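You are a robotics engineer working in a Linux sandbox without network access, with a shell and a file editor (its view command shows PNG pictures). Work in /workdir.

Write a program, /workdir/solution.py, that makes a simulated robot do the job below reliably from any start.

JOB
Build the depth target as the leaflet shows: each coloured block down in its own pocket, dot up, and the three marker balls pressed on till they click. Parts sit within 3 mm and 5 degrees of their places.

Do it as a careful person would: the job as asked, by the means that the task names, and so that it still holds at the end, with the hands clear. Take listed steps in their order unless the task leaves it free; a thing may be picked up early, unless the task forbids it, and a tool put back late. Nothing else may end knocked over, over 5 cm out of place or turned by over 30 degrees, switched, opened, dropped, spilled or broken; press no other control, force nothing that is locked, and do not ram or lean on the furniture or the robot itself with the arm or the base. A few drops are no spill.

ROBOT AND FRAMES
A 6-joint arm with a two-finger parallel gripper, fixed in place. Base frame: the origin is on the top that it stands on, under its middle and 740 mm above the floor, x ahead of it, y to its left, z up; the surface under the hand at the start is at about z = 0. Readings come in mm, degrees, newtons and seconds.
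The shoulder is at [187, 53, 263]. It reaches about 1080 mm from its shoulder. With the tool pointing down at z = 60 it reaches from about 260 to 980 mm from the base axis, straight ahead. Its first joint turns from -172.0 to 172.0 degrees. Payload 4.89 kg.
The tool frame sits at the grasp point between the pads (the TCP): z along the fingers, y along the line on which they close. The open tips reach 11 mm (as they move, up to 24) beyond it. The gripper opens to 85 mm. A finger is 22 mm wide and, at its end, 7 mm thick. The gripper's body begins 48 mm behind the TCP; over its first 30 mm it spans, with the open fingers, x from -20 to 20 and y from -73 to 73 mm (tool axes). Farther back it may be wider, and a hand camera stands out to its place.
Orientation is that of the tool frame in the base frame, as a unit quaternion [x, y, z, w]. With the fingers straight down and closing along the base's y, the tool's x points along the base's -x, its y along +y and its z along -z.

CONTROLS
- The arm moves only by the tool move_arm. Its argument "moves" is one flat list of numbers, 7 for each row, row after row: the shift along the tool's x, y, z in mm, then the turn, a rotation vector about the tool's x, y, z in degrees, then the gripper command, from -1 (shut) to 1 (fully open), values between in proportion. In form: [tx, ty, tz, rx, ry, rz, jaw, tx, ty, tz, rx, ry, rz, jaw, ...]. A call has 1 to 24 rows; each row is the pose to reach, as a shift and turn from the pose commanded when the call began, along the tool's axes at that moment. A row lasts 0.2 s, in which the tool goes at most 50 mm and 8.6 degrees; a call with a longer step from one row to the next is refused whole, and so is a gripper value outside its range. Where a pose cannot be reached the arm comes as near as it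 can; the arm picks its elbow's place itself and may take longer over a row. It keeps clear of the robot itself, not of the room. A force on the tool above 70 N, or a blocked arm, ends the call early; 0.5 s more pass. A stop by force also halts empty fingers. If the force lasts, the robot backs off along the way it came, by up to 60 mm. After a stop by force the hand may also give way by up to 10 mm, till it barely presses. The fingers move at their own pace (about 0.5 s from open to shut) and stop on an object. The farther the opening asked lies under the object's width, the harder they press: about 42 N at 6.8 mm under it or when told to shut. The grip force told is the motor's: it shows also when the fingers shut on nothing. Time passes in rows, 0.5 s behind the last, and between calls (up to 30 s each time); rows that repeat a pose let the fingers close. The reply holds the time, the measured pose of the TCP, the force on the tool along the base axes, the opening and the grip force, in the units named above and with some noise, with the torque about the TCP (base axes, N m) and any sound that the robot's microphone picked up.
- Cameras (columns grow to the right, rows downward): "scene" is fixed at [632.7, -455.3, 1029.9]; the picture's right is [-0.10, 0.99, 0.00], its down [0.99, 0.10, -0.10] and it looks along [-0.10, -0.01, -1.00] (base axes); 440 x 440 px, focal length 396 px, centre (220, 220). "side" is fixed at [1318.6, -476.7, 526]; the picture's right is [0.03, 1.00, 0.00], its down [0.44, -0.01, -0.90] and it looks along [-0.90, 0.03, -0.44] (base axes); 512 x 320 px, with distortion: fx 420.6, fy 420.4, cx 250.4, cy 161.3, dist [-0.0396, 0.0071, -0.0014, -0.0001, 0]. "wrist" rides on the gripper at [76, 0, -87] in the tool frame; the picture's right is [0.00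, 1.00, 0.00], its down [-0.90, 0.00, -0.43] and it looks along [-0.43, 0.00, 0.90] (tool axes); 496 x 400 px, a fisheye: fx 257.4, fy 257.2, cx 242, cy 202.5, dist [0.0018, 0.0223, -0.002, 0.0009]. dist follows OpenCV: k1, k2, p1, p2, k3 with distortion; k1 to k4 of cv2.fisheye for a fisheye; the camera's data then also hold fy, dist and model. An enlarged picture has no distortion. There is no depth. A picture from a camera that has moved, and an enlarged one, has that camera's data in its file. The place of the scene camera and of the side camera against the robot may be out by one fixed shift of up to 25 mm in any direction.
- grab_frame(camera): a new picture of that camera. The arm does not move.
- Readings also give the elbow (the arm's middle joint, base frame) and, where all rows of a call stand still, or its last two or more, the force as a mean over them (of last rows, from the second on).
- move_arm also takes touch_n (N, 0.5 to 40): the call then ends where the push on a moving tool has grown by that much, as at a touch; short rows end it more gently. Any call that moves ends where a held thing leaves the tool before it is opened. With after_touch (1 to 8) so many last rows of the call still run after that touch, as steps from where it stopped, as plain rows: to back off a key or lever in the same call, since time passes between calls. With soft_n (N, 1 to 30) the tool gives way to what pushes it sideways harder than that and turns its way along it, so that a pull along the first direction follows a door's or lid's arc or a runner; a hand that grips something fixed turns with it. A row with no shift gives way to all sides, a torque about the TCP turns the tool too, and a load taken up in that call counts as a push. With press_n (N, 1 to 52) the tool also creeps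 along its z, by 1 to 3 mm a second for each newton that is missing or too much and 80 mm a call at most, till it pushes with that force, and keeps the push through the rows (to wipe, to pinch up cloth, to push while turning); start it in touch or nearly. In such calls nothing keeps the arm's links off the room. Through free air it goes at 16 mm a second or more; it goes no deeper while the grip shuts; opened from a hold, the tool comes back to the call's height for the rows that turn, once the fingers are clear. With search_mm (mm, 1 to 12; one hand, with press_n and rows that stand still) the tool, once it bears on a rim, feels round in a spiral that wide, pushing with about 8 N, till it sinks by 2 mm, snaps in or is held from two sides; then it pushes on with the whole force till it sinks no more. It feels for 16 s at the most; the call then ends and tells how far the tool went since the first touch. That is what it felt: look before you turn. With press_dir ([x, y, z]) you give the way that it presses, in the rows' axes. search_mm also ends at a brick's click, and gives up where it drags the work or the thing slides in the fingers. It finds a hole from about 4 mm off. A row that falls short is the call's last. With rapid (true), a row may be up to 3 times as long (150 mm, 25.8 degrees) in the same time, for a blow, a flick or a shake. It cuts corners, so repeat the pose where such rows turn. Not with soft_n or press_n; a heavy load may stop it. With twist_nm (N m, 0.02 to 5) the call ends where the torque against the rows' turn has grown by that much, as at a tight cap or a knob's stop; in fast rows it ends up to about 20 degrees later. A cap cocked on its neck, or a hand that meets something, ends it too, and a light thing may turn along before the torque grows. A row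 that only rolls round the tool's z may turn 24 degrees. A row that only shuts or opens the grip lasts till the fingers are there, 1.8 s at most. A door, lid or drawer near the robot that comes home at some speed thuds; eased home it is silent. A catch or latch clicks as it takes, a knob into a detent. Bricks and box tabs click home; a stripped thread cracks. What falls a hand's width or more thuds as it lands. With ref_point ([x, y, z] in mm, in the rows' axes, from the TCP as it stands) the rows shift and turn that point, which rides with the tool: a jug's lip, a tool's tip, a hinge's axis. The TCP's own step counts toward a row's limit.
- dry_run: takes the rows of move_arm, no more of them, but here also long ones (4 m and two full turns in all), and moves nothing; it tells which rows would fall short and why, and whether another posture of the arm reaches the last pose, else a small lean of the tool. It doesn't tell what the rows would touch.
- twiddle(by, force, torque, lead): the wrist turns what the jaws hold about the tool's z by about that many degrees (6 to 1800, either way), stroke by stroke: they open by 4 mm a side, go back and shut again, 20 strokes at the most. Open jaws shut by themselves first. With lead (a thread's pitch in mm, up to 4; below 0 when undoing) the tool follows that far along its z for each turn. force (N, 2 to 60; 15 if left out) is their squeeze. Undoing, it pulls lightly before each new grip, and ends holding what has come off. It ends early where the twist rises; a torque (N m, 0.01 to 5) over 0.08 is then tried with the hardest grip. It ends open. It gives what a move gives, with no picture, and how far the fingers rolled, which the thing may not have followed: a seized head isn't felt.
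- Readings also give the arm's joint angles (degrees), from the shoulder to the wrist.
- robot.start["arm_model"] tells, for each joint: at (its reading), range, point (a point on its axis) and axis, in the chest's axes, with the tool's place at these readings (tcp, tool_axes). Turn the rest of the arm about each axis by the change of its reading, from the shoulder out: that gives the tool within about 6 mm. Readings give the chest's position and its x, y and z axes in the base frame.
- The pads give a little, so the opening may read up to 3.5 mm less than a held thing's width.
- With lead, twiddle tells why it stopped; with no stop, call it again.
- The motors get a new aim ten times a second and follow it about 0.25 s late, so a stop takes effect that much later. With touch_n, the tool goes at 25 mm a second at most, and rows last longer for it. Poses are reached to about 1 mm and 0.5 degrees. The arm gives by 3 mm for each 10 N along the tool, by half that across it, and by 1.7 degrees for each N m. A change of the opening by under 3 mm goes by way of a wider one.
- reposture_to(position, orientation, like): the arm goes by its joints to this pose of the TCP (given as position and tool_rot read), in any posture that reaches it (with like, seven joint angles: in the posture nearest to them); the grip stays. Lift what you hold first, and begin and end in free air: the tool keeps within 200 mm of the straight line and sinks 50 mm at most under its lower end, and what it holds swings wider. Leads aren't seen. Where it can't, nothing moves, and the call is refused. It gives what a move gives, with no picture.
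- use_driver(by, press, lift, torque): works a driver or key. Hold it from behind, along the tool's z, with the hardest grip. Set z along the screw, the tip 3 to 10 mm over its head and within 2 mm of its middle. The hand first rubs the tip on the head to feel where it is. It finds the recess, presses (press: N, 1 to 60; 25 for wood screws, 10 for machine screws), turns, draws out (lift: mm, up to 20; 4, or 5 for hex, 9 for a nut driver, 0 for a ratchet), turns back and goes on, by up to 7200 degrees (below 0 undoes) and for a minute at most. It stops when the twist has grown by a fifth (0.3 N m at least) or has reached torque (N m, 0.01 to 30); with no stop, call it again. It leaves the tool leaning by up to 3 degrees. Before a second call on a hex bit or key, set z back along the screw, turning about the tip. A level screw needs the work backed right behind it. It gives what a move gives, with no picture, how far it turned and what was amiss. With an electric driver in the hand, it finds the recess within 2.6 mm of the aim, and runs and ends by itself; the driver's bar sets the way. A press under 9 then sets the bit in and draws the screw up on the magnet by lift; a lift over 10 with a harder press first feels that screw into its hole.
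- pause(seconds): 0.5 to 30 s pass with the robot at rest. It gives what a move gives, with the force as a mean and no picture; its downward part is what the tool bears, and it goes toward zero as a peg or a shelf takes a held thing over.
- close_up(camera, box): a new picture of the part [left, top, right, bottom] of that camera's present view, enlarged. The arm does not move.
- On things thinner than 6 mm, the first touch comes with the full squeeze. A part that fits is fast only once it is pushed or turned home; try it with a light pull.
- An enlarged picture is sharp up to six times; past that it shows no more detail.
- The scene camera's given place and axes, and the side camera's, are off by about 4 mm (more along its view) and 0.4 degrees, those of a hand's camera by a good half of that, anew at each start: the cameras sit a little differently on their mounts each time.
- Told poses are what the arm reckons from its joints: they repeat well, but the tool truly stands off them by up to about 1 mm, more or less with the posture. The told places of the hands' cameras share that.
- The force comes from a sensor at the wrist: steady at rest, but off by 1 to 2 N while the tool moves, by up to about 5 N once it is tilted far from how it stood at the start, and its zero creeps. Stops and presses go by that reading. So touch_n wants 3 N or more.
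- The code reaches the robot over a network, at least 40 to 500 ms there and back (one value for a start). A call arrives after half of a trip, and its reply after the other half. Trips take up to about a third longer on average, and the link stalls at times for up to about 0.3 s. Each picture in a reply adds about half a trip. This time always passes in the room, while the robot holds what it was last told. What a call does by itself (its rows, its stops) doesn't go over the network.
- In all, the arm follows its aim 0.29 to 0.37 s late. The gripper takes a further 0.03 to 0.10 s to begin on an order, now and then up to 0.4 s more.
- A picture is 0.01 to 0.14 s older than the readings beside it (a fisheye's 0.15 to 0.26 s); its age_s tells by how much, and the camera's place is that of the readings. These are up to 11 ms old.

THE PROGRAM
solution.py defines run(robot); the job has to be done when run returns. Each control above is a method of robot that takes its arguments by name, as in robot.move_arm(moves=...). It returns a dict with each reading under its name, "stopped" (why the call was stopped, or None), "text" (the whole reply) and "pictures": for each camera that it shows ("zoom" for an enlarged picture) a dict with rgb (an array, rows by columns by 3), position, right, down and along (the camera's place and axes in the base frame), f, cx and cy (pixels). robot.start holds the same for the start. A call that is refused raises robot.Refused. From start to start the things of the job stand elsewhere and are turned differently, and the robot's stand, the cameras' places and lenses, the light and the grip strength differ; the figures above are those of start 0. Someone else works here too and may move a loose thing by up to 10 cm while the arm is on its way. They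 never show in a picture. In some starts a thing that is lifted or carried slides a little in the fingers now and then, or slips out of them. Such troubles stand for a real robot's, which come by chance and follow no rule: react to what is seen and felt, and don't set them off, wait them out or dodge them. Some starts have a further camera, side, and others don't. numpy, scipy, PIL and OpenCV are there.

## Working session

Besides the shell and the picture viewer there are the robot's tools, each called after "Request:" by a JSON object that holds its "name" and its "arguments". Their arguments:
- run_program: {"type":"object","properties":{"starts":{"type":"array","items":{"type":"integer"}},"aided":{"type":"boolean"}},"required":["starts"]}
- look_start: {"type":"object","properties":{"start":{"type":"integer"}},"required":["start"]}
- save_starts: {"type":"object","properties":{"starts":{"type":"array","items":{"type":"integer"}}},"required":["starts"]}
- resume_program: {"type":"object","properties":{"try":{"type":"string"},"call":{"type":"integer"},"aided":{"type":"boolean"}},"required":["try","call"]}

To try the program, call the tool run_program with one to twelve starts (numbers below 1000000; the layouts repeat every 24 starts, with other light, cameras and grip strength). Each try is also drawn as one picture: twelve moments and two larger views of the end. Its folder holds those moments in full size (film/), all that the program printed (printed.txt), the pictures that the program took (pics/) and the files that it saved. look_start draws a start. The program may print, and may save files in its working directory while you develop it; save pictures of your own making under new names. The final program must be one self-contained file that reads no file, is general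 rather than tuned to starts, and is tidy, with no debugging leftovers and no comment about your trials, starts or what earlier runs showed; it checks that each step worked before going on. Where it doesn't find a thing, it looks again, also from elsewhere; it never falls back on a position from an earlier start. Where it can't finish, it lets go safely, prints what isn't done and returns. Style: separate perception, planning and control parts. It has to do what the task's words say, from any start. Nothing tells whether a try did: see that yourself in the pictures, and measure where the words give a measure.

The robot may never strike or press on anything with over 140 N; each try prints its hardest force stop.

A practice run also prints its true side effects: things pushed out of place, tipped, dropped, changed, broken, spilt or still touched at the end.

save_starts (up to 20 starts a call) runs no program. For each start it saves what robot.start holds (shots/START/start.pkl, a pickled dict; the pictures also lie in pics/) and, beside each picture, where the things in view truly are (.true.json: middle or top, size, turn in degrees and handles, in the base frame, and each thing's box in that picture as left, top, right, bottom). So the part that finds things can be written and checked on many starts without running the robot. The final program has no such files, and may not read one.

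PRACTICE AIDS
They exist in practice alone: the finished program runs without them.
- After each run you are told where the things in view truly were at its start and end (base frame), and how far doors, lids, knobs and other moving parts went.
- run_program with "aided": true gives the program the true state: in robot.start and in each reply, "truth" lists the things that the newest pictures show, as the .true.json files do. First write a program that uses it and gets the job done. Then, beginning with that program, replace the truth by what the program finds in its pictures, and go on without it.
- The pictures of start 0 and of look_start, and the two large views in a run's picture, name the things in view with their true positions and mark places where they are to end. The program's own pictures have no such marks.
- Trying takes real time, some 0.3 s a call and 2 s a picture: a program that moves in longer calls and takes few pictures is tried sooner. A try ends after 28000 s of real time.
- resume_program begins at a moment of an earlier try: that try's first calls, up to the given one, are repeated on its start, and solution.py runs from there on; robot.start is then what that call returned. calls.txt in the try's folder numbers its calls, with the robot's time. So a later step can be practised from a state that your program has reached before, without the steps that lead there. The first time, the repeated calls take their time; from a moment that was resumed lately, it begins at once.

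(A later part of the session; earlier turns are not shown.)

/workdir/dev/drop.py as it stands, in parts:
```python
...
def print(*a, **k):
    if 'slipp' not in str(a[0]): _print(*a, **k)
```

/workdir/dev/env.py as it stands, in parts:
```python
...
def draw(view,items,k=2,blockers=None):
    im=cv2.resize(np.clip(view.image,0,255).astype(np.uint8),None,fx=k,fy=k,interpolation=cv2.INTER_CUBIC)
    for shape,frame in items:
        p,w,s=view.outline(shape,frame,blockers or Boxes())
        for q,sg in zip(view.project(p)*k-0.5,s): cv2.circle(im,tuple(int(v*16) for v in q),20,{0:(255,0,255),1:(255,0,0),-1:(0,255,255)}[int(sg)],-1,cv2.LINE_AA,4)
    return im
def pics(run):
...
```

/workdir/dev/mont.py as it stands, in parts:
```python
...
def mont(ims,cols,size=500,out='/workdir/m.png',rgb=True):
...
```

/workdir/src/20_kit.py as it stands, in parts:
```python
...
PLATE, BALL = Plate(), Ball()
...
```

Request:
{"name": "run_program", "arguments": {"starts": [112,113,114,115,116,117,118,119,120,121,122,123]}}

```text
start 112: the program ran to its end; ended at 689 s after 343 calls; force stops 0; side effects: none; picture: runs/024_start112/film.png
truly, at the start (base frame, mm): target plate middle [452.0, -494.0, 45.0], turned 134.0 degrees; white block middle [522.0, -763.0, 33.0], turned -32.0 degrees; red block middle [331.0, -384.0, 37.0], turned 175.0 degrees; blue block middle [214.0, -244.0, 30.0], turned -130.0 degrees; yellow block middle [512.0, -335.0, 34.0], turned 13.0 degrees; green block middle [191.0, -478.0, 18.0], turned -149.0 degrees; purple block middle [768.0, -633.0, 18.0], turned -148.0 degrees; orange block middle [670.0, -692.0, 31.0], turned -37.0 degrees; teal block middle [162.0, -384.0, 22.0], turned 107.0 degrees; marker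 ball middle [674.0, -523.0, 24.0], turned 74.0 degrees; marker ball middle [709.0, -475.0, 24.0], turned 0.0 degrees; marker ball middle [361.0, -296.0, 24.0], turned 5.0 degrees; target kit board middle [481.0, -466.0, 5.0], turned 134.0 degrees
truly, at the end (base frame, mm): target plate middle [452.0, -494.0, 45.0], turned 134.0 degrees; white block middle [494.0, -579.0, 51.0], turned 135.0 degrees; red block middle [452.0, -536.0, 45.0], turned 44.0 degrees; blue block middle [409.0, -493.0, 48.0], turned -136.0 degrees; yellow block middle [368.0, -450.0, 42.0], turned -46.0 degrees; green block middle [536.0, -537.0, 36.0], turned -136.0 degrees; purple block middle [495.0, -494.0, 30.0], turned 135.0 degrees; orange block middle [453.0, -451.0, 39.0], turned -46.0 degrees; teal block middle [411.0, -409.0, 33.0], turned 44.0 degrees; marker ball middle [316.0, -473.0, 71.0], turned 43.0 degrees; marker ball middle [469.0, -630.0, 86.0], turned -30.0 degrees; marker ball middle [469.0, -393.0, 56.0], turned 23.0 degrees; target kit board middle [481.0, -466.0, 5.0], turned 134.0 degrees; leaflet middle [272.0, -770.0, 133.0], turned 135.0 degrees
All parts are fitted.

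start 113: the program ran to its end; ended at 721 s after 398 calls; force stops 0; side effects: none; picture: runs/024_start113/film.png
truly, at the start (base frame, mm): target plate middle [488.0, -323.0, 44.0], turned 41.0 degrees; white block middle [836.0, -476.0, 43.0], turned -136.0 degrees; red block middle [368.0, -87.0, 27.0], turned -134.0 degrees; blue block middle [323.0, -139.0, 30.0], turned 103.0 degrees; yellow block middle [654.0, -200.0, 34.0], turned 108.0 degrees; green block middle [766.0, -218.0, 23.0], turned 78.0 degrees; purple block middle [636.0, -591.0, 17.0], turned 162.0 degrees; orange block middle [881.0, -403.0, 31.0], turned -127.0 degrees; teal block middle [389.0, -178.0, 25.0], turned -159.0 degrees; marker ball middle [902.0, -504.0, 9.0], turned 53.0 degrees; marker ball middle [774.0, -353.0, 24.0], turned 56.0 degrees; marker ball middle [318.0, -266.0, 14.0], turned -10.0 degrees; leaflet middle [378.0, -591.0, 133.0], turned 131.0 degrees; target kit board middle [619.0, -329.0, 5.0], turned 135.0 degrees
truly, at the end (base frame, mm): target plate middle [488.0, -323.0, 44.0], turned 41.0 degrees; white block middle [401.0, -360.0, 49.0], turned 40.0 degrees; red block middle [447.0, -320.0, 44.0], turned -49.0 degrees; blue block middle [492.0, -281.0, 47.0], turned 131.0 degrees; yellow block middle [537.0, -242.0, 42.0], turned -139.0 degrees; green block middle [440.0, -405.0, 34.0], turned 131.0 degrees; purple block middle [486.0, -365.0, 28.0], turned 41.0 degrees; orange block middle [531.0, -326.0, 38.0], turned -139.0 degrees; teal block middle [576.0, -287.0, 33.0], turned -49.0 degrees; marker ball middle [517.0, -189.0, 71.0], turned 32.0 degrees; marker ball middle [588.0, -347.0, 56.0], turned 45.0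 degrees; marker ball middle [351.0, -333.0, 84.0], turned -2.0 degrees; target kit board middle [619.0, -329.0, 5.0], turned 135.0 degrees; leaflet middle [378.0, -591.0, 133.0], turned 131.0 degrees
The green block: it slipped out of the fingers.
The teal block: it slipped out of the fingers.
All parts are fitted.

start 114: the program ran to its end; ended at 785 s after 382 calls; force stops 0; side effects: none; picture: runs/024_start114/film.png
truly, at the start (base frame, mm): target plate middle [670.0, -135.0, 45.0], turned -180.0 degrees; white block middle [915.0, -153.0, 43.0], turned -113.0 degrees; red block middle [368.0, 10.0, 37.0], turned -157.0 degrees; blue block middle [336.0, -235.0, 30.0], turned 167.0 degrees; yellow block middle [794.0, 32.0, 34.0], turned 14.0 degrees; green block middle [314.0, -91.0, 18.0], turned 114.0 degrees; purple block middle [778.0, -294.0, 12.0], turned 23.0 degrees; orange block middle [1026.0, -190.0, 21.0], turned 52.0 degrees; teal block middle [430.0, -99.0, 25.0], turned 18.0 degrees; marker ball middle [977.0, -150.0, 24.0], turned 91.0 degrees; marker ball middle [534.0, -277.0, 14.0], turned 177.0 degrees; marker ball middle [926.0, -96.0, 24.0], turned 88.0 degrees; target kit board middle [670.0, -95.0, 5.0], turned -180.0 degrees
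truly, at the end (base frame, mm): target plate middle [670.0, -135.0, 45.0], turned 180.0 degrees; white block middle [760.0, -165.0, 51.0], turned -180.0 degrees; red block middle [700.0, -165.0, 45.0], turned 90.0 degrees; blue block middle [640.0, -165.0, 48.0], turned -90.0 degrees; yellow block middle [580.0, -165.0, 42.0], turned 0.0 degrees; green block middle [760.0, -105.0, 36.0], turned -89.0 degrees; purple block middle [700.0, -105.0, 30.0], turned 180.0 degrees; orange block middle [640.0, -105.0, 39.0], turned 0.0 degrees; teal block middle [580.0, -105.0, 33.0], turned 90.0 degrees; marker ball middle [780.0, -218.0, 86.0], turned 28.0 degrees; marker ball middle [560.0, -218.0, 71.0], turned -172.0 degrees; marker ball middle [610.0, -52.0, 56.0], turned 76.0 degrees; target kit board middle [670.0, -95.0, 5.0], turned -180.0 degrees; leaflet middle [742.0, -452.0, 133.0], turned -180.0 degrees
The yellow block: it slipped out of the fingers.
The green block: it is no longer where it was.
The green block: it slipped out of the fingers.
All parts are fitted.

start 115: the program ran to its end; ended at 695 s after 334 calls; force stops 0; side effects: none; picture: runs/024_start115/film.png
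truly, at the start (base frame, mm): target plate middle [770.0, -135.0, 45.0], turned 180.0 degrees; white block middle [1061.0, 25.0, 43.0], turned 84.0 degrees; red block middle [506.0, -70.0, 37.0], turned 37.0 degrees; blue block middle [534.0, -160.0, 40.0], turned -26.0 degrees; yellow block middle [1046.0, -152.0, 34.0], turned 70.0 degrees; green block middle [496.0, 30.0, 28.0], turned -155.0 degrees; purple block middle [949.0, -144.0, 22.0], turned -40.0 degrees; orange block middle [892.0, -296.0, 21.0], turned -40.0 degrees; teal block middle [703.0, 45.0, 25.0], turned -33.0 degrees; marker ball middle [965.0, 27.0, 24.0], turned 1.0 degrees; marker ball middle [619.0, 62.0, 24.0], turned -90.0 degrees; marker ball middle [685.0, -328.0, 9.0], turned -178.0 degrees
truly, at the end (base frame, mm): target plate middle [770.0, -135.0, 45.0], turned 180.0 degrees; white block middle [860.0, -164.0, 51.0], turned 180.0 degrees; red block middle [800.0, -164.0, 45.0], turned 90.0 degrees; blue block middle [740.0, -165.0, 48.0], turned -90.0 degrees; yellow block middle [680.0, -165.0, 42.0], turned 0.0 degrees; green block middle [860.0, -105.0, 36.0], turned -90.0 degrees; purple block middle [800.0, -105.0, 30.0], turned -180.0 degrees; orange block middle [740.0, -105.0, 39.0], turned 0.0 degrees; teal block middle [680.0, -105.0, 33.0], turned 90.0 degrees; marker ball middle [710.0, -52.0, 56.0], turned -17.0 degrees; marker ball middle [880.0, -218.0, 86.0], turned -110.0 degrees; marker ball middle [660.0, -218.0, 71.0], turned 179.0 degrees; target kit board middle [770.0, -95.0, 5.0], turned -180.0 degrees; leaflet middle [812.0, -465.0, 133.0], turned -180.0 degrees
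The yellow block: it is no longer where it was.
All parts are fitted.

start 116: the program ran to its end; ended at 1029 s after 517 calls; force stops 0; side effects: none; picture: runs/024_start116/film.png
truly, at the start (base frame, mm): target plate middle [719.0, -135.0, 45.0], turned -180.0 degrees; white block middle [807.0, -318.0, 16.0], turned -11.0 degrees; red block middle [568.0, -301.0, 27.0], turned 35.0 degrees; blue block middle [354.0, -90.0, 16.0], turned -119.0 degrees; yellow block middle [649.0, -279.0, 24.0], turned 159.0 degrees; green block middle [487.0, -221.0, 28.0], turned 87.0 degrees; purple block middle [886.0, -135.0, 22.0], turned -18.0 degrees; orange block middle [1003.0, -243.0, 31.0], turned -77.0 degrees; teal block middle [397.0, -267.0, 20.0], turned 69.0 degrees; marker ball middle [907.0, 42.0, 24.0], turned 73.0 degrees; marker ball middle [557.0, -54.0, 24.0], turned -105.0 degrees; marker ball middle [869.0, 35.0, 24.0], turned 16.0 degrees; target kit board middle [719.0, -95.0, 5.0], turned -180.0 degrees
truly, at the end (base frame, mm): target plate middle [719.0, -135.0, 45.0], turned 180.0 degrees; white block middle [809.0, -165.0, 51.0], turned 179.0 degrees; red block middle [749.0, -165.0, 45.0], turned 90.0 degrees; blue block middle [689.0, -165.0, 48.0], turned -90.0 degrees; yellow block middle [628.0, -165.0, 42.0], turned 0.0 degrees; green block middle [808.0, -105.0, 36.0], turned -90.0 degrees; purple block middle [749.0, -105.0, 30.0], turned 180.0 degrees; orange block middle [689.0, -105.0, 39.0], turned -1.0 degrees; teal block middle [629.0, -105.0, 33.0], turned 90.0 degrees; marker ball middle [829.0, -218.0, 86.0], turned 75.0 degrees; marker ball middle [659.0, -52.0, 56.0], turned 68.0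 degrees; marker ball middle [609.0, -218.0, 71.0], turned -9.0 degrees; target kit board middle [719.0, -95.0, 5.0], turned -180.0 degrees; leaflet middle [821.0, -473.0, 133.0], turned 180.0 degrees
The teal block: it slipped out of the fingers.
The ball for the tall post: it didn't click onto its post.
The ball for the short post: it is no longer where it was.
All parts are fitted.

start 117: the program ran to its end; ended at 867 s after 370 calls; force stops 0; side effects: none; picture: runs/024_start117/film.png
truly, at the start (base frame, mm): target plate middle [687.0, -210.0, 45.0], turned 164.0 degrees; white block middle [1037.0, -287.0, 16.0], turned 52.0 degrees; red block middle [311.0, -136.0, 27.0], turned 101.0 degrees; blue block middle [396.0, -142.0, 40.0], turned -145.0 degrees; yellow block middle [919.0, -294.0, 24.0], turned -63.0 degrees; green block middle [541.0, 35.0, 28.0], turned 5.0 degrees; purple block middle [660.0, 30.0, 22.0], turned 87.0 degrees; orange block middle [831.0, -10.0, 31.0], turned -130.0 degrees; teal block middle [330.0, -249.0, 15.0], turned 122.0 degrees; marker ball middle [1015.0, -100.0, 14.0], turned -73.0 degrees; marker ball middle [349.0, -16.0, 14.0], turned -39.0 degrees; marker ball middle [500.0, -297.0, 14.0], turned 106.0 degrees
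truly, at the end (base frame, mm): target plate middle [687.0, -210.0, 45.0], turned 164.0 degrees; white block middle [765.0, -264.0, 51.0], turned 164.0 degrees; red block middle [708.0, -247.0, 45.0], turned 74.0 degrees; blue block middle [650.0, -230.0, 48.0], turned -107.0 degrees; yellow block middle [593.0, -213.0, 42.0], turned -16.0 degrees; green block middle [782.0, -207.0, 36.0], turned -106.0 degrees; purple block middle [724.0, -190.0, 30.0], turned 164.0 degrees; orange block middle [667.0, -173.0, 39.0], turned -16.0 degrees; teal block middle [609.0, -156.0, 33.0], turned 74.0 degrees; marker ball middle [769.0, -321.0, 86.0], turned 34.0 degrees; marker ball middle [558.0, -259.0, 71.0], turned 14.0 degrees; marker ball middle [653.0, -114.0, 56.0], turned 123.0 degrees; target kit board middle [670.0, -95.0, 5.0], turned -180.0 degrees; leaflet middle [602.0, -469.0, 133.0], turned -179.0 degrees
truly, parts that move: brown mailer left outer wall turns from 90 (shut) to 0 (open) degrees: -0 at the start, -0 to -0 on the way, -0 at the end; brown mailer left inner wall turns from 90 (shut) to 0 (open) degrees: 0 at the start, 0 to 0 on the way, 0 at the end; brown mailer left front ear turns from 90 (shut) to 0 (open) degrees: -0 at the start, -0 to -0 on the way, -0 at the end; brown mailer left back ear turns from 90 (shut) to 0 (open) degrees: 0 at the start, 0 to 0 on the way, 0 at the end
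The ball for the tall post: it turned between the fingers.
All parts are fitted.

start 118: the program ran to its end; ended at 614 s after 346 calls; force stops 0; side effects: none; picture: runs/024_start118/film.png
truly, at the start (base frame, mm): target plate middle [501.0, -375.0, 45.0], turned -36.0 degrees; white block middle [717.0, -691.0, 16.0], turned -148.0 degrees; red block middle [433.0, -118.0, 37.0], turned 85.0 degrees; blue block middle [591.0, -199.0, 40.0], turned 125.0 degrees; yellow block middle [661.0, -537.0, 34.0], turned -65.0 degrees; green block middle [531.0, -154.0, 28.0], turned 129.0 degrees; purple block middle [579.0, -550.0, 22.0], turned 77.0 degrees; orange block middle [791.0, -390.0, 31.0], turned -58.0 degrees; teal block middle [478.0, -52.0, 25.0], turned 153.0 degrees; marker ball middle [781.0, -476.0, 24.0], turned -47.0 degrees; marker ball middle [394.0, -35.0, 14.0], turned 161.0 degrees; marker ball middle [340.0, -154.0, 24.0], turned 4.0 degrees
truly, at the end (base frame, mm): target plate middle [501.0, -375.0, 45.0], turned -36.0 degrees; white block middle [446.0, -298.0, 51.0], turned -36.0 degrees; red block middle [495.0, -333.0, 45.0], turned -126.0 degrees; blue block middle [544.0, -369.0, 48.0], turned 53.0 degrees; yellow block middle [591.0, -404.0, 42.0], turned 144.0 degrees; green block middle [411.0, -346.0, 36.0], turned 54.0 degrees; purple block middle [459.0, -382.0, 30.0], turned -36.0 degrees; orange block middle [508.0, -417.0, 39.0], turned 144.0 degrees; teal block middle [556.0, -452.0, 33.0], turned -127.0 degrees; marker ball middle [639.0, -373.0, 71.0], turned -42.0 degrees; marker ball middle [462.0, -243.0, 86.0], turned 142.0 degrees; marker ball middle [501.0, -477.0, 56.0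], turned 1.0 degrees; target kit board middle [549.0, -328.0, 5.0], turned 135.0 degrees; leaflet middle [241.0, -508.0, 133.0], turned 144.0 degrees
All parts are fitted.

start 119: the program ran to its end; ended at 875 s after 407 calls; force stops 0; side effects: none; picture: runs/024_start119/film.png
truly, at the start (base frame, mm): target plate middle [765.0, -72.0, 45.0], turned 6.0 degrees; white block middle [932.0, -262.0, 16.0], turned -2.0 degrees; red block middle [652.0, -250.0, 27.0], turned -85.0 degrees; blue block middle [484.0, -173.0, 40.0], turned -76.0 degrees; yellow block middle [1009.0, -186.0, 34.0], turned 67.0 degrees; green block middle [386.0, 6.0, 18.0], turned -12.0 degrees; purple block middle [883.0, 88.0, 22.0], turned 28.0 degrees; orange block middle [1014.0, -87.0, 31.0], turned 128.0 degrees; teal block middle [797.0, -228.0, 18.0], turned -148.0 degrees; marker ball middle [945.0, -59.0, 24.0], turned 21.0 degrees; marker ball middle [453.0, -10.0, 24.0], turned 153.0 degrees; marker ball middle [501.0, 34.0, 24.0], turned 58.0 degrees
truly, at the end (base frame, mm): target plate middle [765.0, -72.0, 45.0], turned 6.0 degrees; white block middle [673.0, -52.0, 51.0], turned 6.0 degrees; red block middle [732.0, -45.0, 45.0], turned -84.0 degrees; blue block middle [792.0, -39.0, 48.0], turned 96.0 degrees; yellow block middle [851.0, -33.0, 42.0], turned -174.0 degrees; green block middle [679.0, -111.0, 36.0], turned 96.0 degrees; purple block middle [739.0, -105.0, 30.0], turned 6.0 degrees; orange block middle [798.0, -99.0, 39.0], turned -174.0 degrees; teal block middle [858.0, -92.0, 33.0], turned -84.0 degrees; marker ball middle [833.0, -148.0, 56.0], turned 5.0 degrees; marker ball middle [866.0, 22.0, 71.0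], turned 157.0 degrees; marker ball middle [647.0, -1.0, 86.0], turned 66.0 degrees; target kit board middle [720.0, -45.0, 5.0], turned -180.0 degrees; leaflet middle [813.0, -397.0, 133.0], turned -179.0 degrees
truly, parts that move: brown mailer left back ear turns from 90 (shut) to 0 (open) degrees: 0 at the start, 0 to 0 on the way, 0 at the end; brown mailer left outer wall turns from 90 (shut) to 0 (open) degrees: -0 at the start, -0 to -0 on the way, -0 at the end; brown mailer left front ear turns from 90 (shut) to 0 (open) degrees: -0 at the start, -0 to -0 on the way, -0 at the end; brown mailer left inner wall turns from 90 (shut) to 0 (open) degrees: 0 at the start, 0 to 0 on the way, 0 at the end
The ball for the tall post: it is no longer where it was.
All parts are fitted.

start 120: the program ran to its end; ended at 728 s after 354 calls; force stops 0; side effects: none; picture: runs/024_start120/film.png
truly, at the start (base frame, mm): target plate middle [417.0, -571.0, 45.0], turned -53.0 degrees; white block middle [751.0, -632.0, 43.0], turned -107.0 degrees; red block middle [452.0, -367.0, 37.0], turned -155.0 degrees; blue block middle [260.0, -378.0, 40.0], turned -93.0 degrees; yellow block middle [484.0, -768.0, 34.0], turned 67.0 degrees; green block middle [366.0, -250.0, 28.0], turned 29.0 degrees; purple block middle [548.0, -371.0, 18.0], turned 113.0 degrees; orange block middle [628.0, -608.0, 31.0], turned 173.0 degrees; teal block middle [190.0, -544.0, 15.0], turned 42.0 degrees; marker ball middle [742.0, -714.0, 9.0], turned 52.0 degrees; marker ball middle [668.0, -662.0, 24.0], turned -102.0 degrees; marker ball middle [319.0, -670.0, 14.0], turned -169.0 degrees; leaflet middle [212.0, -752.0, 133.0], turned 136.0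 degrees
truly, at the end (base frame, mm): target plate middle [417.0, -571.0, 45.0], turned -53.0 degrees; white block middle [386.0, -482.0, 51.0], turned -52.0 degrees; red block middle [423.0, -530.0, 45.0], turned -143.0 degrees; blue block middle [459.0, -577.0, 48.0], turned 37.0 degrees; yellow block middle [496.0, -625.0, 42.0], turned 127.0 degrees; green block middle [339.0, -518.0, 36.0], turned 37.0 degrees; purple block middle [375.0, -566.0, 30.0], turned -53.0 degrees; orange block middle [411.0, -613.0, 39.0], turned 127.0 degrees; teal block middle [448.0, -661.0, 33.0], turned -143.0 degrees; marker ball middle [417.0, -434.0, 86.0], turned 4.0 degrees; marker ball middle [387.0, -669.0, 56.0], turned -121.0 degrees; marker ball middle [550.0, -609.0, 71.0], turned -153.0 degrees; target kit board middle [466.0, -534.0, 5.0], turned 137.0 degrees; leaflet middle [212.0, -752.0, 133.0], turned 136.0 degrees
The teal block: it is no longer where it was.
All parts are fitted.

start 121: the program ran to its end; ended at 620 s after 305 calls; force stops 0; side effects: none; picture: runs/024_start121/film.png
truly, at the start (base frame, mm): target plate middle [758.0, -83.0, 45.0], turned -1.0 degrees; white block middle [1013.0, -7.0, 43.0], turned 163.0 degrees; red block middle [570.0, -32.0, 37.0], turned -40.0 degrees; blue block middle [410.0, -229.0, 30.0], turned -108.0 degrees; yellow block middle [897.0, -249.0, 24.0], turned -147.0 degrees; green block middle [643.0, 83.0, 28.0], turned 124.0 degrees; purple block middle [993.0, -161.0, 22.0], turned 75.0 degrees; orange block middle [930.0, -96.0, 31.0], turned -85.0 degrees; teal block middle [379.0, 45.0, 15.0], turned 106.0 degrees; marker ball middle [595.0, 127.0, 24.0], turned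 113.0 degrees; marker ball middle [662.0, -228.0, 14.0], turned 164.0 degrees; marker ball middle [714.0, -229.0, 14.0], turned 50.0 degrees; target kit board middle [735.0, -26.0, 5.0], turned -179.0 degrees
truly, at the end (base frame, mm): target plate middle [758.0, -83.0, 45.0], turned -1.0 degrees; white block middle [668.0, -52.0, 51.0], turned 0.0 degrees; red block middle [728.0, -52.0, 45.0], turned -91.0 degrees; blue block middle [788.0, -53.0, 48.0], turned 90.0 degrees; yellow block middle [848.0, -53.0, 42.0], turned 179.0 degrees; green block middle [668.0, -112.0, 36.0], turned 89.0 degrees; purple block middle [728.0, -113.0, 30.0], turned -1.0 degrees; orange block middle [788.0, -113.0, 39.0], turned 179.0 degrees; teal block middle [847.0, -113.0, 33.0], turned -91.0 degrees; marker ball middle [817.0, -166.0, 56.0], turned 83.0 degrees; marker ball middle [868.0, -1.0, 71.0], turned 179.0 degrees; marker ball middle [648.0, 1.0, 86.0], turned 71.0 degrees; target kit board middle [735.0, -26.0, 5.0], turned -179.0 degrees; leaflet middle [684.0, -398.0, 133.0], turned 180.0 degrees
The yellow block: it is no longer where it was.
All parts are fitted.

start 122: the program ran to its end; ended at 814 s after 447 calls; force stops 0; side effects: none; picture: runs/024_start122/film.png
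truly, at the start (base frame, mm): target plate middle [520.0, -428.0, 45.0], turned 135.0 degrees; white block middle [849.0, -626.0, 15.0], turned -128.0 degrees; red block middle [511.0, -159.0, 37.0], turned -123.0 degrees; blue block middle [307.0, -228.0, 40.0], turned 172.0 degrees; yellow block middle [587.0, -737.0, 15.0], turned 121.0 degrees; green block middle [603.0, -266.0, 28.0], turned 37.0 degrees; purple block middle [655.0, -308.0, 22.0], turned 107.0 degrees; orange block middle [542.0, -646.0, 21.0], turned -126.0 degrees; teal block middle [332.0, -146.0, 15.0], turned 102.0 degrees; marker ball middle [756.0, -678.0, 14.0], turned -70.0 degrees; marker ball middle [781.0, -458.0, 24.0], turned -32.0 degrees; marker ball middle [570.0, -220.0, 24.0], turned 68.0 degrees
truly, at the end (base frame, mm): target plate middle [520.0, -428.0, 45.0], turned 135.0 degrees; white block middle [563.0, -512.0, 51.0], turned 135.0 degrees; red block middle [520.0, -470.0, 45.0], turned 45.0 degrees; blue block middle [478.0, -428.0, 48.0], turned -135.0 degrees; yellow block middle [435.0, -385.0, 42.0], turned -45.0 degrees; green block middle [605.0, -470.0, 36.0], turned -135.0 degrees; purple block middle [562.0, -427.0, 30.0], turned 135.0 degrees; orange block middle [520.0, -386.0, 39.0], turned -45.0 degrees; teal block middle [478.0, -343.0, 33.0], turned 45.0 degrees; marker ball middle [539.0, -564.0, 86.0], turned -141.0 degrees; marker ball middle [383.0, -409.0, 71.0], turned -56.0 degrees; marker ball middle [536.0, -326.0, 56.0], turned 47.0 degrees; target kit board middle [548.0, -399.0, 5.0], turned 135.0 degrees; leaflet middle [386.0, -712.0, 133.0], turned 134.0 degrees
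truly, parts that move: brown mailer left inner wall turns from 90 (shut) to 0 (open) degrees: 0 at the start, 0 to 0 on the way, 0 at the end
The red block: it slipped out of the fingers.
The purple block: it slipped out of the fingers.
The ball for the short post: it is no longer where it was.
All parts are fitted.

start 123: the program ran to its end; ended at 604 s after 340 calls; force stops 0; side effects: none; picture: runs/024_start123/film.png
truly, at the start (base frame, mm): target plate middle [670.0, -85.0, 45.0], turned 180.0 degrees; white block middle [965.0, 9.0, 43.0], turned 64.0 degrees; red block middle [613.0, -244.0, 27.0], turned -26.0 degrees; blue block middle [697.0, -229.0, 30.0], turned -85.0 degrees; yellow block middle [1024.0, -44.0, 16.0], turned 128.0 degrees; green block middle [432.0, -121.0, 28.0], turned -69.0 degrees; purple block middle [854.0, -249.0, 12.0], turned 26.0 degrees; orange block middle [998.0, -170.0, 21.0], turned 120.0 degrees; teal block middle [328.0, -178.0, 15.0], turned 69.0 degrees; marker ball middle [517.0, -54.0, 24.0], turned 77.0 degrees; marker ball middle [847.0, -157.0, 24.0], turned -164.0 degrees; marker ball middle [592.0, 111.0, 24.0], turned -106.0 degrees
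truly, at the end (base frame, mm): target plate middle [670.0, -85.0, 45.0], turned -180.0 degrees; white block middle [760.0, -115.0, 51.0], turned -180.0 degrees; red block middle [700.0, -115.0, 45.0], turned 90.0 degrees; blue block middle [640.0, -115.0, 48.0], turned -90.0 degrees; yellow block middle [580.0, -115.0, 42.0], turned 0.0 degrees; green block middle [760.0, -55.0, 36.0], turned -90.0 degrees; purple block middle [700.0, -55.0, 30.0], turned -180.0 degrees; orange block middle [640.0, -55.0, 39.0], turned 0.0 degrees; teal block middle [580.0, -55.0, 33.0], turned 91.0 degrees; marker ball middle [780.0, -168.0, 86.0], turned 82.0 degrees; marker ball middle [560.0, -168.0, 71.0], turned -178.0 degrees; marker ball middle [610.0, -2.0, 56.0], turned -126.0 degrees; target kit board middle [670.0, -45.0, 5.0], turned -180.0 degrees; leaflet middle [680.0, -393.0, 133.0], turned 177.0 degrees
All parts are fitted.
```

```bash
cd /workdir; grep -c "hardest press\|leant" runs/024_*/log.txt; python dev/summ.py 024 2>&1 | cut -c1-200 | tail -40
```

```text
runs/024_start112/log.txt:0
runs/024_start113/log.txt:0
runs/024_start114/log.txt:0
runs/024_start115/log.txt:0
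runs/024_start116/log.txt:0
runs/024_start117/log.txt:0
runs/024_start118/log.txt:0
runs/024_start119/log.txt:0
runs/024_start120/log.txt:0
runs/024_start121/log.txt:0
runs/024_start122/log.txt:0
runs/024_start123/log.txt:0
024_start112 insp 16 calibr 0.98 fit_sh 0.88 fit_he 0.72 refit_ 0.96 searches 3.00 fit_shB 0.81 fit_heB 0.86 review 0.87 reviewB 0.71 h 0.3..10.4 snaps 3
024_start113 insp 16 calibr 0.98 fit_sh 0.77 fit_he 0.72 refit_ 0.90 slips 2.00 fit_shB 0.82 fit_heB 0.69 searches 1.00 review 0.87 reviewB 0.88 h 0.1..7.0 snaps 3
024_start114 insp 17 calibr 0.98 fit_sh 0.11 fit_he 0.76 refit_ 0.91 slips 2.00 fit_shB 0.92 fit_heB 0.87 review 0.88 reviewB 0.81 h 0.2..0.8 snaps 3
    447 green: it is no longer where it was
024_start115 insp 13 calibr 0.95 fit_sh 0.20 fit_he 0.79 refit_ 0.88 searches 2.00 fit_shB 0.77 fit_heB 0.84 review 0.90 reviewB 0.87 h 0.1..9.8 snaps 3
    275 yellow: it is no longer where it was
024_start116 insp 26 calibr 0.97 fit_sh 0.80 fit_he 0.72 refit_ 0.93 slips 1.00 fit_shB 0.25 fit_heB 0.33 searches 1.00 review 0.87 reviewB 0.78 h -0.5..6.3 snaps 3
    804 ball tall: it didn't click onto its post | 898 ball short: it is no longer where it was
024_start117 insp 14 calibr 0.99 fit_sh 0.79 fit_he 0.78 refit_ 0.94 searches 3.00 fit_shB 0.77 fit_heB 0.86 review 0.88 reviewB 0.90 h -1.5..8.7 snaps 3
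    555 ball tall: it turned between the fingers
024_start118 insp 14 calibr 0.98 fit_sh 0.88 fit_he 0.76 refit_ 0.91 searches 2.00 fit_shB 0.73 fit_heB 0.89 review 0.87 reviewB 0.73 h 0.2..9.1 snaps 3
024_start119 insp 22 calibr 0.97 fit_sh 0.90 fit_he 0.75 refit_ 0.94 searches 2.00 fit_shB 0.11 fit_heB 0.89 review 0.90 reviewB 0.82 h -0.1..9.3 snaps 3
    696 ball tall: it is no longer where it was
024_start120 insp 15 calibr 0.98 fit_sh 0.22 fit_he 0.81 refit_ 0.94 searches 1.00 fit_shB 0.76 fit_heB 0.67 review 0.85 reviewB 0.71 h -0.2..9.1 snaps 3
    419 teal: it is no longer where it was
024_start121 insp 12 calibr 0.96 fit_sh 0.08 fit_he 0.73 refit_ 0.82 fit_shB 0.84 fit_heB 0.70 review 0.86 reviewB 0.70 h -0.2..1.4 snaps 3
    257 yellow: it is no longer where it was
024_start122 insp 19 calibr 0.98 fit_sh 0.81 fit_he 0.74 slips 2.00 refit_ 0.91 searches 3.00 fit_shB 0.03 fit_heB 0.86 review 0.89 reviewB 0.74 h -0.0..8.6 snaps 3
    784 ball short: it is no longer where it was
024_start123 insp 13 calibr 0.95 fit_sh 0.89 fit_he 0.76 refit_ 0.92 searches 4.00 fit_shB 0.71 fit_heB 0.79 review 0.86 reviewB 0.83 h 0.6..9.1 snaps 3
```

View /workdir/runs/024_start117/film.png

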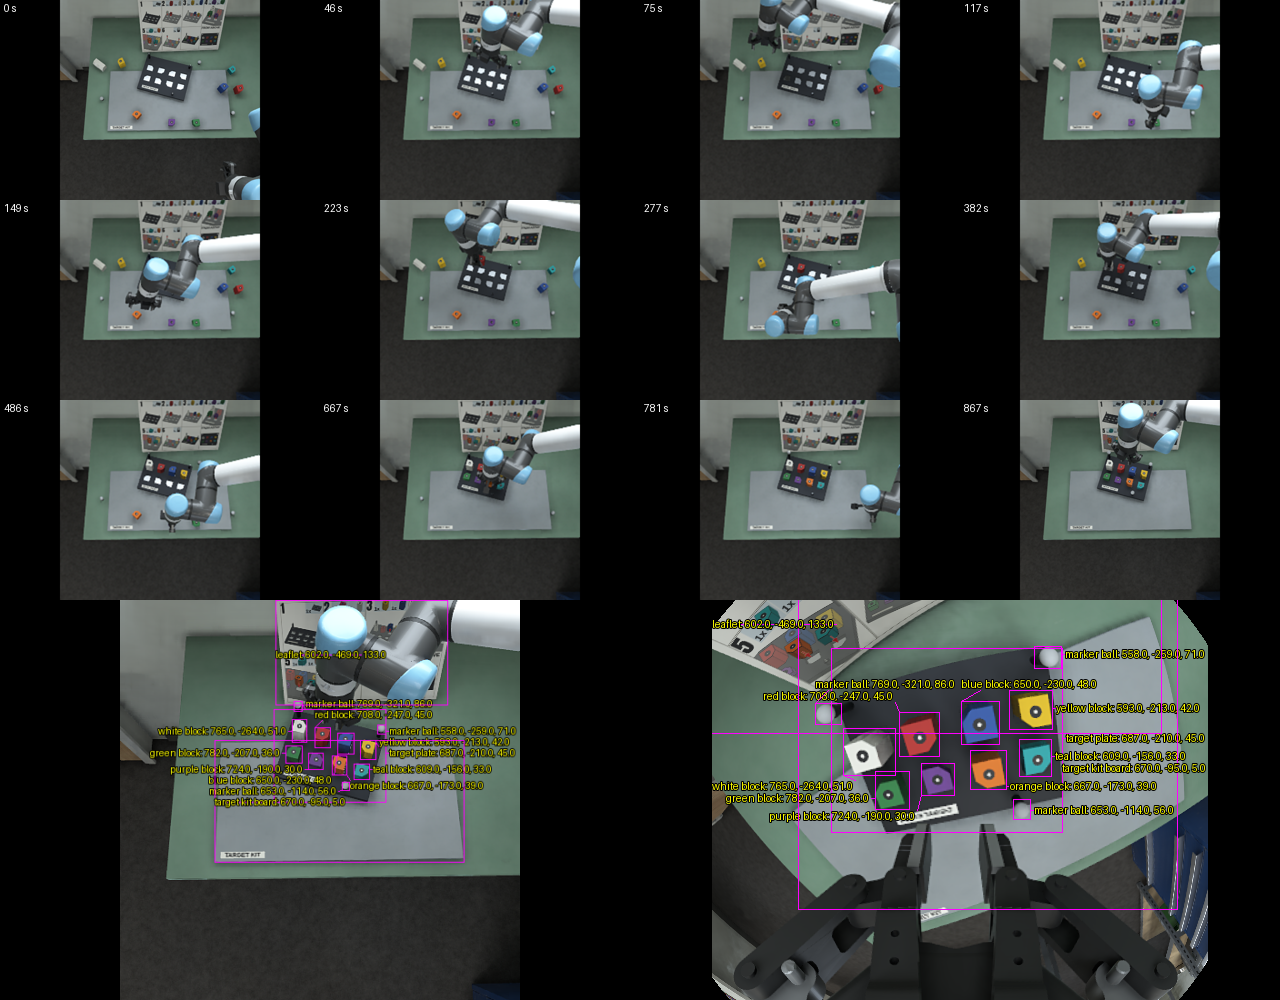

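```bash
cd /workdir; sed -n 782,812p runs/024_start116/log.txt | cut -c1-230; echo ......; sed -n 535,562p runs/024_start117/log.txt | cut -c1-230
```

```text
    * #389 t806 rows7 {'touch_n': 5} [906.7, 42.8, 46.1] F [0.0, 0.7, -0.2] w 32.7 0.0  
    * #390 t808 rows4 {'touch_n': 4} [907.1, 41.9, 39.2] F [-0.1, 0.9, -0.4] w 32.7 0.1  
    . #391 t810 rows2  [907.0, 41.8, 39.1] F [0.03, 0.91, -0.37] w 18.8 27.4  
    . #392 t811 rows4  [906.8, 41.8, 68.8] F [0.6, 1.1, -1.2] w 18.8 28.0  
    fit_held grey [906.8 41.8 68.8 yaw32.7 lean179.4] [0.1 -0.6 10.9 yaw19.8 lean179.6] (v143) -> Fit(0.95 [906.7 42.1 58.4 yaw13.6 lean1.3]) 0.2s
    => True
  _carry_to_seat ball for the tall post
    . #394 t816 rows15  [830.1, -218.6, 139.9] F [0.66, 0.87, -0.58] w 15.8 21.1  
    refit_plate [718.8 -134.8 27.9 yaw179.8 lean0.1] (v144) -> Fit(0.96 [718.5 -133.9 28.2 yaw179.8 lean0.1]) 0.0s
    fit_held grey [830.1 -218.6 139.9 yaw19.0 lean179.8] [0.2 -0.3 10.4 yaw19.1 lean179.3] (v145) -> Fit(0.34 [830.2 -218.4 134.4 yaw-0.2 lean3.9]) 0.2s
    => [-110.0 83.0 61.5 yaw180.0 lean0.0]
  _press_ball [-110.0 83.0 61.5 yaw180.0 lean0.0]
    * #397 t818 rows5 {'touch_n': 5} [827.9, -216.5, 119.2] F [0.5, 0.8, -0.3] w 15.8 21.2  
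    refit_plate [718.5 -133.9 28.2 yaw179.8 lean0.1] (v146) -> Fit(0.94 [718.4 -133.8 28.6 yaw179.8 lean0.2]) 0.0s
    fit_held grey [827.9 -216.5 119.2 yaw19.0 lean179.3] [0.2 -0.3 10.4 yaw19.1 lean179.3] (v147) -> Fit(0.35 [828.2 -216.7 115.0 yaw-0.2 lean4.7]) 0.2s
    . #400 t821 rows2  [828.3, -218.0, 113.6] F [0.3, 1.4, 0.1] w 15.8 21.5  
    * #401 t824 rows12 {'touch_n': 5} [828.1, -217.6, 102.6] F [0.5, 0.9, 0.7] w 15.8 21.6 stopped in row 11: the force on the tool changed by as much  
    _height [-110.0 83.0 61.5 yaw180.0 lean0.0]
      fit_held grey [828.1 -217.6 102.6 yaw19.0 lean179.4] [0.2 -0.3 10.4 yaw19.1 lean179.3] (v148) -> Fit(0.33 [828.3 -217.5 97.9 yaw-0.2 lean4.1]) 0.2s
      => 1.82
    * #403 t826 rows6 {'touch_n': 8} [827.6, -217.6, 102.5] F [-0.1, 0.8, 0.6] w 15.8 21.1 stopped in row 6: the force on the tool changed by as much a 
    * #404 t828 rows6 {'touch_n': 14} [828.1, -217.6, 102.4] F [-3.0, 2.0, 9.6] w 15.8 21.3  
  _press_ball TROUBLE it didn't click onto its post
advance TROUBLE it didn't click onto its post
recover 
  . #405 t830 rows3  [828.1, -217.6, 102.4] F [-3.06, 1.78, 9.75] w 15.8 20.7  
  . #406 t832 rows4  [828.0, -216.9, 126.8] F [0.3, 1.0, -1.2] w 15.8 21.2  
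  fit_held grey [828.0 -216.9 126.8 yaw19.0 lean179.4] [0.2 -0.3 10.4 yaw19.1 lean179.3] (v149) -> Fit(0.38 [828.2 -216.7 122.2 yaw-0.2 lean5.9]) 0.2s
  _set_down ball for the tall post
    plan.resting_place Grasp(w19 slant0.7 hold1.00 at [ 0.2 -0.3 10.4]) -> [503.2 -140.5 28.5 yaw0.0 lean0.0] 0.1s
    . #408 t836 rows16  [503.4, -140.0, 68.4] F [-0.3, 0.9, -0.5] w 15.8 21.2  
......
    . #274 t678 rows18  [1003.1, -100.2, 80.7] F [1.0, 1.5, -0.6] w 32.9 0.0  
    confirm ball for the tall post
      fit_shape grey [1015.2 -100.5 18.3 yaw140.8 lean0.6] (v108) (2 1.50 1 1) (1 1 0.30 1 1) -> Fit(0.92 [1015.2 -100.4 18.1 yaw140.8 lean0.5]) 0.0s
      => True
    . #276 t680 rows2  [1006.4, -100.3, 70.8] F [0.7, 1.5, -0.7] w 32.9 0.0  
    * #277 t683 rows7 {'touch_n': 5} [1011.8, -99.9, 39.1] F [0.2, 1.3, -0.7] w 32.9 0.1  
    * #278 t685 rows4 {'touch_n': 4} [1012.4, -100.1, 31.4] F [0.6, 1.3, -0.4] w 32.9 0.1  
    . #279 t686 rows2  [1012.3, -101.0, 31.5] F [0.63, 1.22, -0.46] w 18.8 26.2  
    . #280 t688 rows4  [1012.6, -101.0, 60.9] F [0.7, 1.6, -1.1] w 18.8 27.1  
    fit_held grey [1012.6 -101.0 60.9 yaw0.7 lean170.0] [0.6 -0.7 13.7 yaw-139.7 lean169.7] (v109) -> Fit(0.86 [1015.4 -100.9 47.9 yaw140.8 lean1.1]) 0.1s
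    => True
  _carry_to_seat ball for the tall post
    . #282 t695 rows22  [772.3, -325.3, 141.8] F [1.2, 0.8, -1.8] w 18.8 27.3  
    refit_plate [688.2 -211.6 27.8 yaw163.8 lean0.7] (v110) -> Fit(0.98 [687.8 -210.5 27.8 yaw163.7 lean0.1]) 0.0s
    fit_held grey [772.3 -325.3 141.8 yaw103.6 lean168.5] [0.5 -0.2 13.3 yaw-139.7 lean169.1] (v111) -> Fit(0.95 [771.6 -322.4 129.7 yaw-116.1 lean0.6]) 0.1s
    => [-110.0 83.0 61.5 yaw80.0 lean0.0]
  _press_ball [-110.0 83.0 61.5 yaw80.0 lean0.0]
    * #285 t699 rows5 {'touch_n': 5} [771.0, -324.3, 120.1] F [0.8, 0.5, -1.5] w 18.8 27.0  
    refit_plate [687.8 -210.5 27.8 yaw163.7 lean0.1] (v112) -> Fit(0.98 [687.7 -210.2 27.9 yaw163.6 lean0.1]) 0.0s
    fit_held grey [771.0 -324.3 120.1 yaw103.6 lean168.6] [0.5 0.1 12.5 yaw-139.6 lean168.7] (v113) -> Fit(0.98 [770.4 -321.4 107.6 yaw-116.8 lean11.9]) 0.2s
  _press_ball TROUBLE it turned between the fingers
advance TROUBLE it turned between the fingers
recover 
  . #288 t702 rows3  [770.9, -324.2, 120.1] F [0.74, 0.71, -1.75] w 18.8 26.9  
  . #289 t704 rows4  [770.7, -324.1, 150.4] F [0.5, 0.6, -2.2] w 18.8 27.0  
  fit_held grey [770.7 -324.1 150.4 yaw103.6 lean168.6] [0.4 0.1 12.9 yaw-137.8 lean156.7] (v114) -> Fit(0.96 [770.2 -321.2 137.7 yaw-116.8 lean11.9]) 0.1s
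  _set_down ball for the tall post
    plan.resting_place Grasp(w19 slant23.3 hold0.99 at [ 0.4  0.2 13. ]) -> [814.6 -57.7 28.5 yaw-90.0 lean0.0] 0.1s
```

```bash
cd /workdir; sed -n 812,835p runs/024_start116/log.txt | cut -c1-200; grep -n "def fit_held" -A24 src/*.py | cut -d- -f3-; python - <<'E'
exec(open('dev/env.py').read())
P=pics('024_start116'); ims=[]
for k in (143,145,147,148,149,150):
    v=P[k]; e=v.e; ims.append(draw(v,[(BALL,e['tool']@e['held'][1])],1))
mont(ims,3,500)
E
```

```text
    . #408 t836 rows16  [503.4, -140.0, 68.4] F [-0.3, 0.9, -0.5] w 15.8 21.2  
    fit_held grey [503.4 -140.0 68.4 yaw19.0 lean179.0] [0.2 -0.3 10.4 yaw19.1 lean179.3] (v150) -> Fit(0.38 [503.5 -139.5 63.8 yaw-0.2 lean5.7]) 0.2s
    * #410 t838 rows3 {'touch_n': 5} [502.9, -141.5, 54.1] F [0.8, 1.4, -0.1] w 15.8 21.1  
    * #411 t842 rows13 {'touch_n': 3} [503.4, -140.2, 34.9] F [0.2, 1.2, -0.4] w 15.8 21.7  
    . #412 t843 rows2  [503.4, -140.2, 34.8] F [0.2, 1.0, -0.64] w 22.8 0.0  
    . #413 t845 rows5  [502.9, -139.9, 84.3] F [0.3, 0.7, -1.3] w 22.8 0.1  
    locate ball for the tall post
      inspect ball for the tall post [ 503.6 -139.9   24.5]
        _look_anew ball for the tall post [ 503.6 -139.9   24.5] () ()
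          . #414 t848 rows13  [491.7, -108.4, 160.3] F [0.36, 0.57, -1.92] w 22.8 0.0  
          => True
        recognise grey [ 503.6 -139.9   24.5] (v151) -> Fit(0.92 [502.6 -140.2 27.7 yaw57.9 lean1.2]) 0.2s
        _look_anew ball for the tall post [ 502.6 -140.2   27.7] (v151) ()
          . #416 t853 rows17  [457.7, -178.5, 153.5] F [0.34, 0.36, 0.38] w 22.8 0.1  
          => True
        recognise grey [ 502.6 -140.2   27.7] (v151 v152) -> Fit(0.86 [502.7 -140.1 28.1 yaw5.7 lean0.6]) 0.3s
        => True
advance ball for the tall post
  _pick ball for the tall post
    choose_grasp ball for the tall post [457.7 -178.5 153.5 yaw-34.6 lean155.4] -> (Grasp(w19 slant0.0 hold1.00 at [ 0.   0.  10.4]) 33.00) 0.1s
    . #418 t860 rows24  [482.9, -158.4, 142.3] F [-0.3, 0.6, 0.1] w 32.7 0.1  
    . #419 t865 rows24  [503.1, -139.1, 89.0] F [0.1, 0.9, 0.2] w 32.7 0.0  
    . #420 t866 rows1  [503.0, -140.4, 88.0] F [0.4, 0.5, 0.1] w 32.7 0.0  
    confirm ball for the tall post
src/44_blocks.py:124:def fit_held(shape, tool, held, views, blockers):
    """The pose of a part between the fingers, where it may have slid along them and turned about their closing line."""
    spread = (0.1, 1, 3, 3, 6, 3) if shape is BALL else (1, 1, 3, 0.7, 6, 0.7)
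    changes = grid(np.arange(-6, 13 if shape is BALL else 35, 2), np.arange(-24, 25, 4))
    frames = tool @ pose(turn(np.outer(changes[:, 1], Y)) @ held[:3, :3], held[:3, 3] + np.outer(changes[:, 0], Z))
    doubts = abs(changes) @ (0.003, 0.012 if shape is BALL else 0.002)
    scores = np.array([support(shape, frame, views, blockers) for frame in frames]) - doubts
    fits = {k: fit_shape(shape, frames[k], views, blockers, (1.5, 1, 0.7, 0.5), spread, tool, 0.25)
            for k in np.argsort(-scores)[:5]}
    return fits[max(fits, key=lambda k: fits[k].support - doubts[k])]


def refit_plate(plate, views, blockers):
    """The plate near where it was."""
    return fit_shape(PLATE, plate, views, blockers, (5, 4, 3, 2, 1.5, 1), (10, 10, 0.5, 0.15, 0.15, 5), tolerance=1.0)
```

View /workdir/m.png

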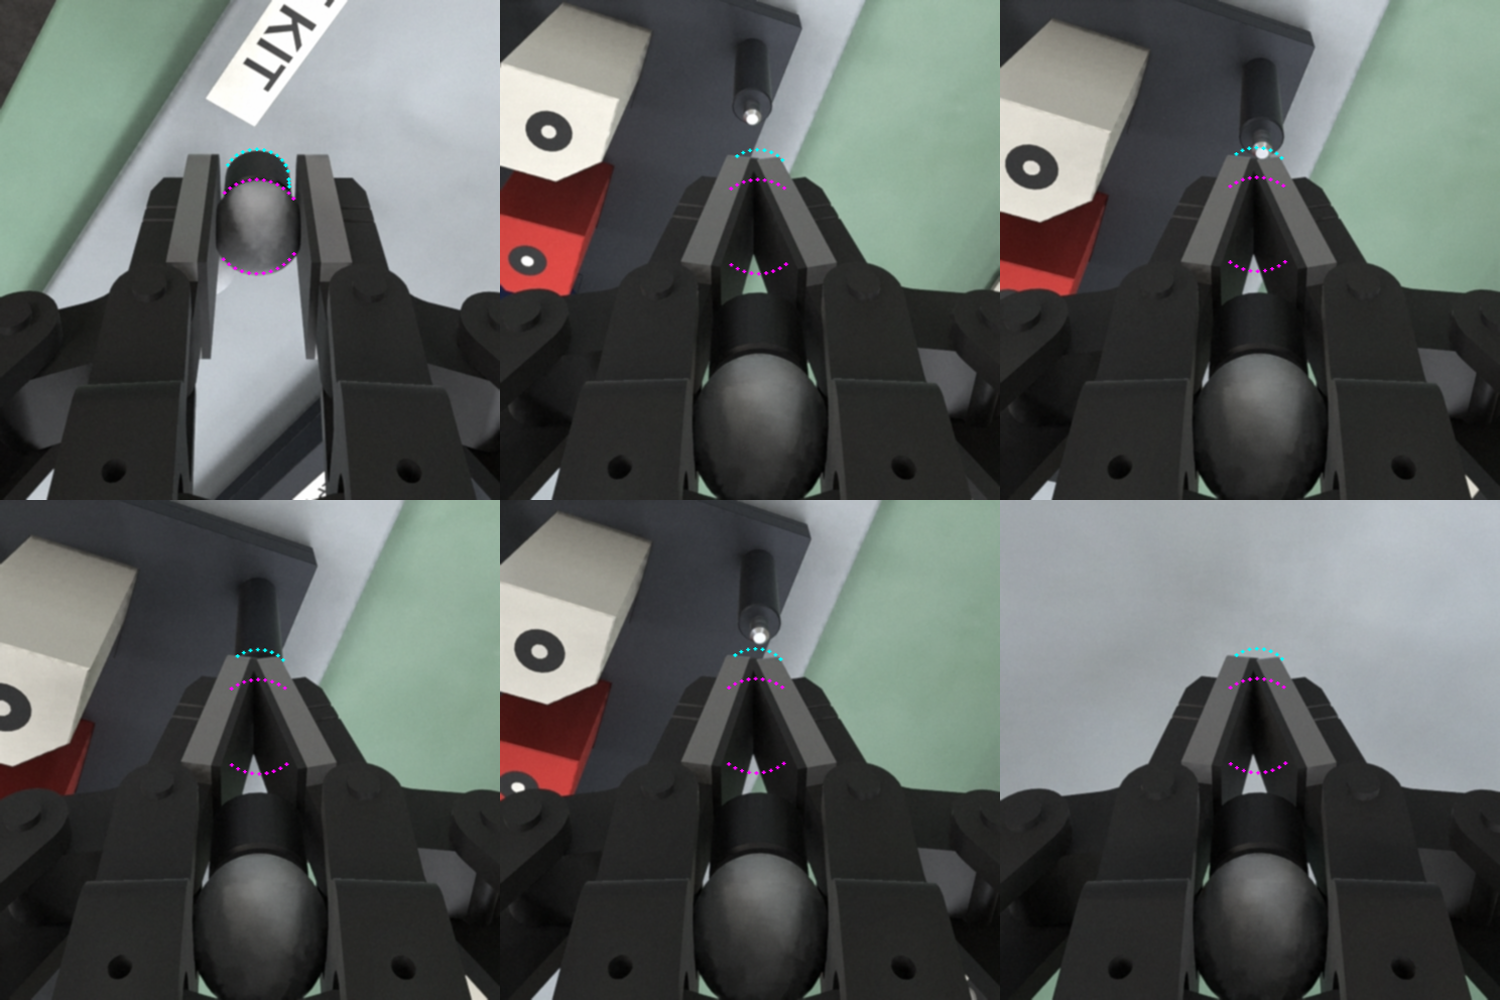

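```bash
cd /workdir; python - <<'E'
import re,glob,collections
drops=collections.Counter(); sup=[]; low=[]
for f in sorted(glob.glob('runs/0[12]*/log.txt')):
    w0=None; mn=None
    for n,l in enumerate(open(f)):
        m=re.search(r'#\d+ t\d+ rows\d+.*? w ([\d.]+) ([\d.]+)',l)
        if m:
            w,g=float(m[1]),float(m[2])
            if g>8 and w>5:
                if w0 is None: w0=mn=w; at=n
                mn=min(mn,w)
            elif w0 is not None:
                drops[round(w0),round(w0)-round(mn)]+=1
                if round(w0)-round(mn)>0: print(f[5:-8],at+1,w0,mn,end=' | ')
                w0=None
        m=re.search(r'fit_held (\w+).*-> Fit\(([\d.]+)',l)
        if m:
            sup.append(float(m[2]))
            if sup[-1]<0.6: low.append((f[5:-8],n+1,m[1],sup[-1]))
print(); print(sorted(drops.items())); print(len(sup)); 
by=collections.defaultdict(list)
for a,n,c,s in low: by[a,c].append((n,s))
for k,v in by.items(): print(k,v[0][0],[s for _,s in v][:10])
E
```

```text
010_start10 392 18.8 18.4 | 010_start7 481 18.9 18.2 | 012_start12 582 18.6 18.2 | 014_start1 1051 18.8 13.6 | 015_start1 874 18.8 18.4 | 015_start32 308 32.0 22.0 | 018_start111 632 18.8 18.4 | 021_start69 866 18.8 18.5 | 024_start116 784 18.8 15.8 | 024_start123 544 18.8 18.3 | 
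[((18, 0), 7), ((19, 0), 313), ((19, 1), 7), ((19, 3), 1), ((19, 5), 1), ((24, 0), 1), ((28, 0), 1), ((30, 0), 1), ((32, 0), 830), ((32, 10), 1), ((36, 0), 2), ((42, 0), 5), ((45, 0), 33), ((48, 0), 3), ((60, 0), 3), ((66, 0), 1)]
3561
('011_start14', 'green') 428 [0.54]
('014_start1', 'grey') 999 [0.57, 0.45]
('015_start32', 'red') 310 [0.19, 0.18]
('016_start59', 'grey') 1161 [0.57, 0.59, 0.53]
('021_start69', 'red') 276 [0.48, 0.49]
('024_start116', 'grey') 791 [0.34, 0.35, 0.33, 0.38, 0.38]
```

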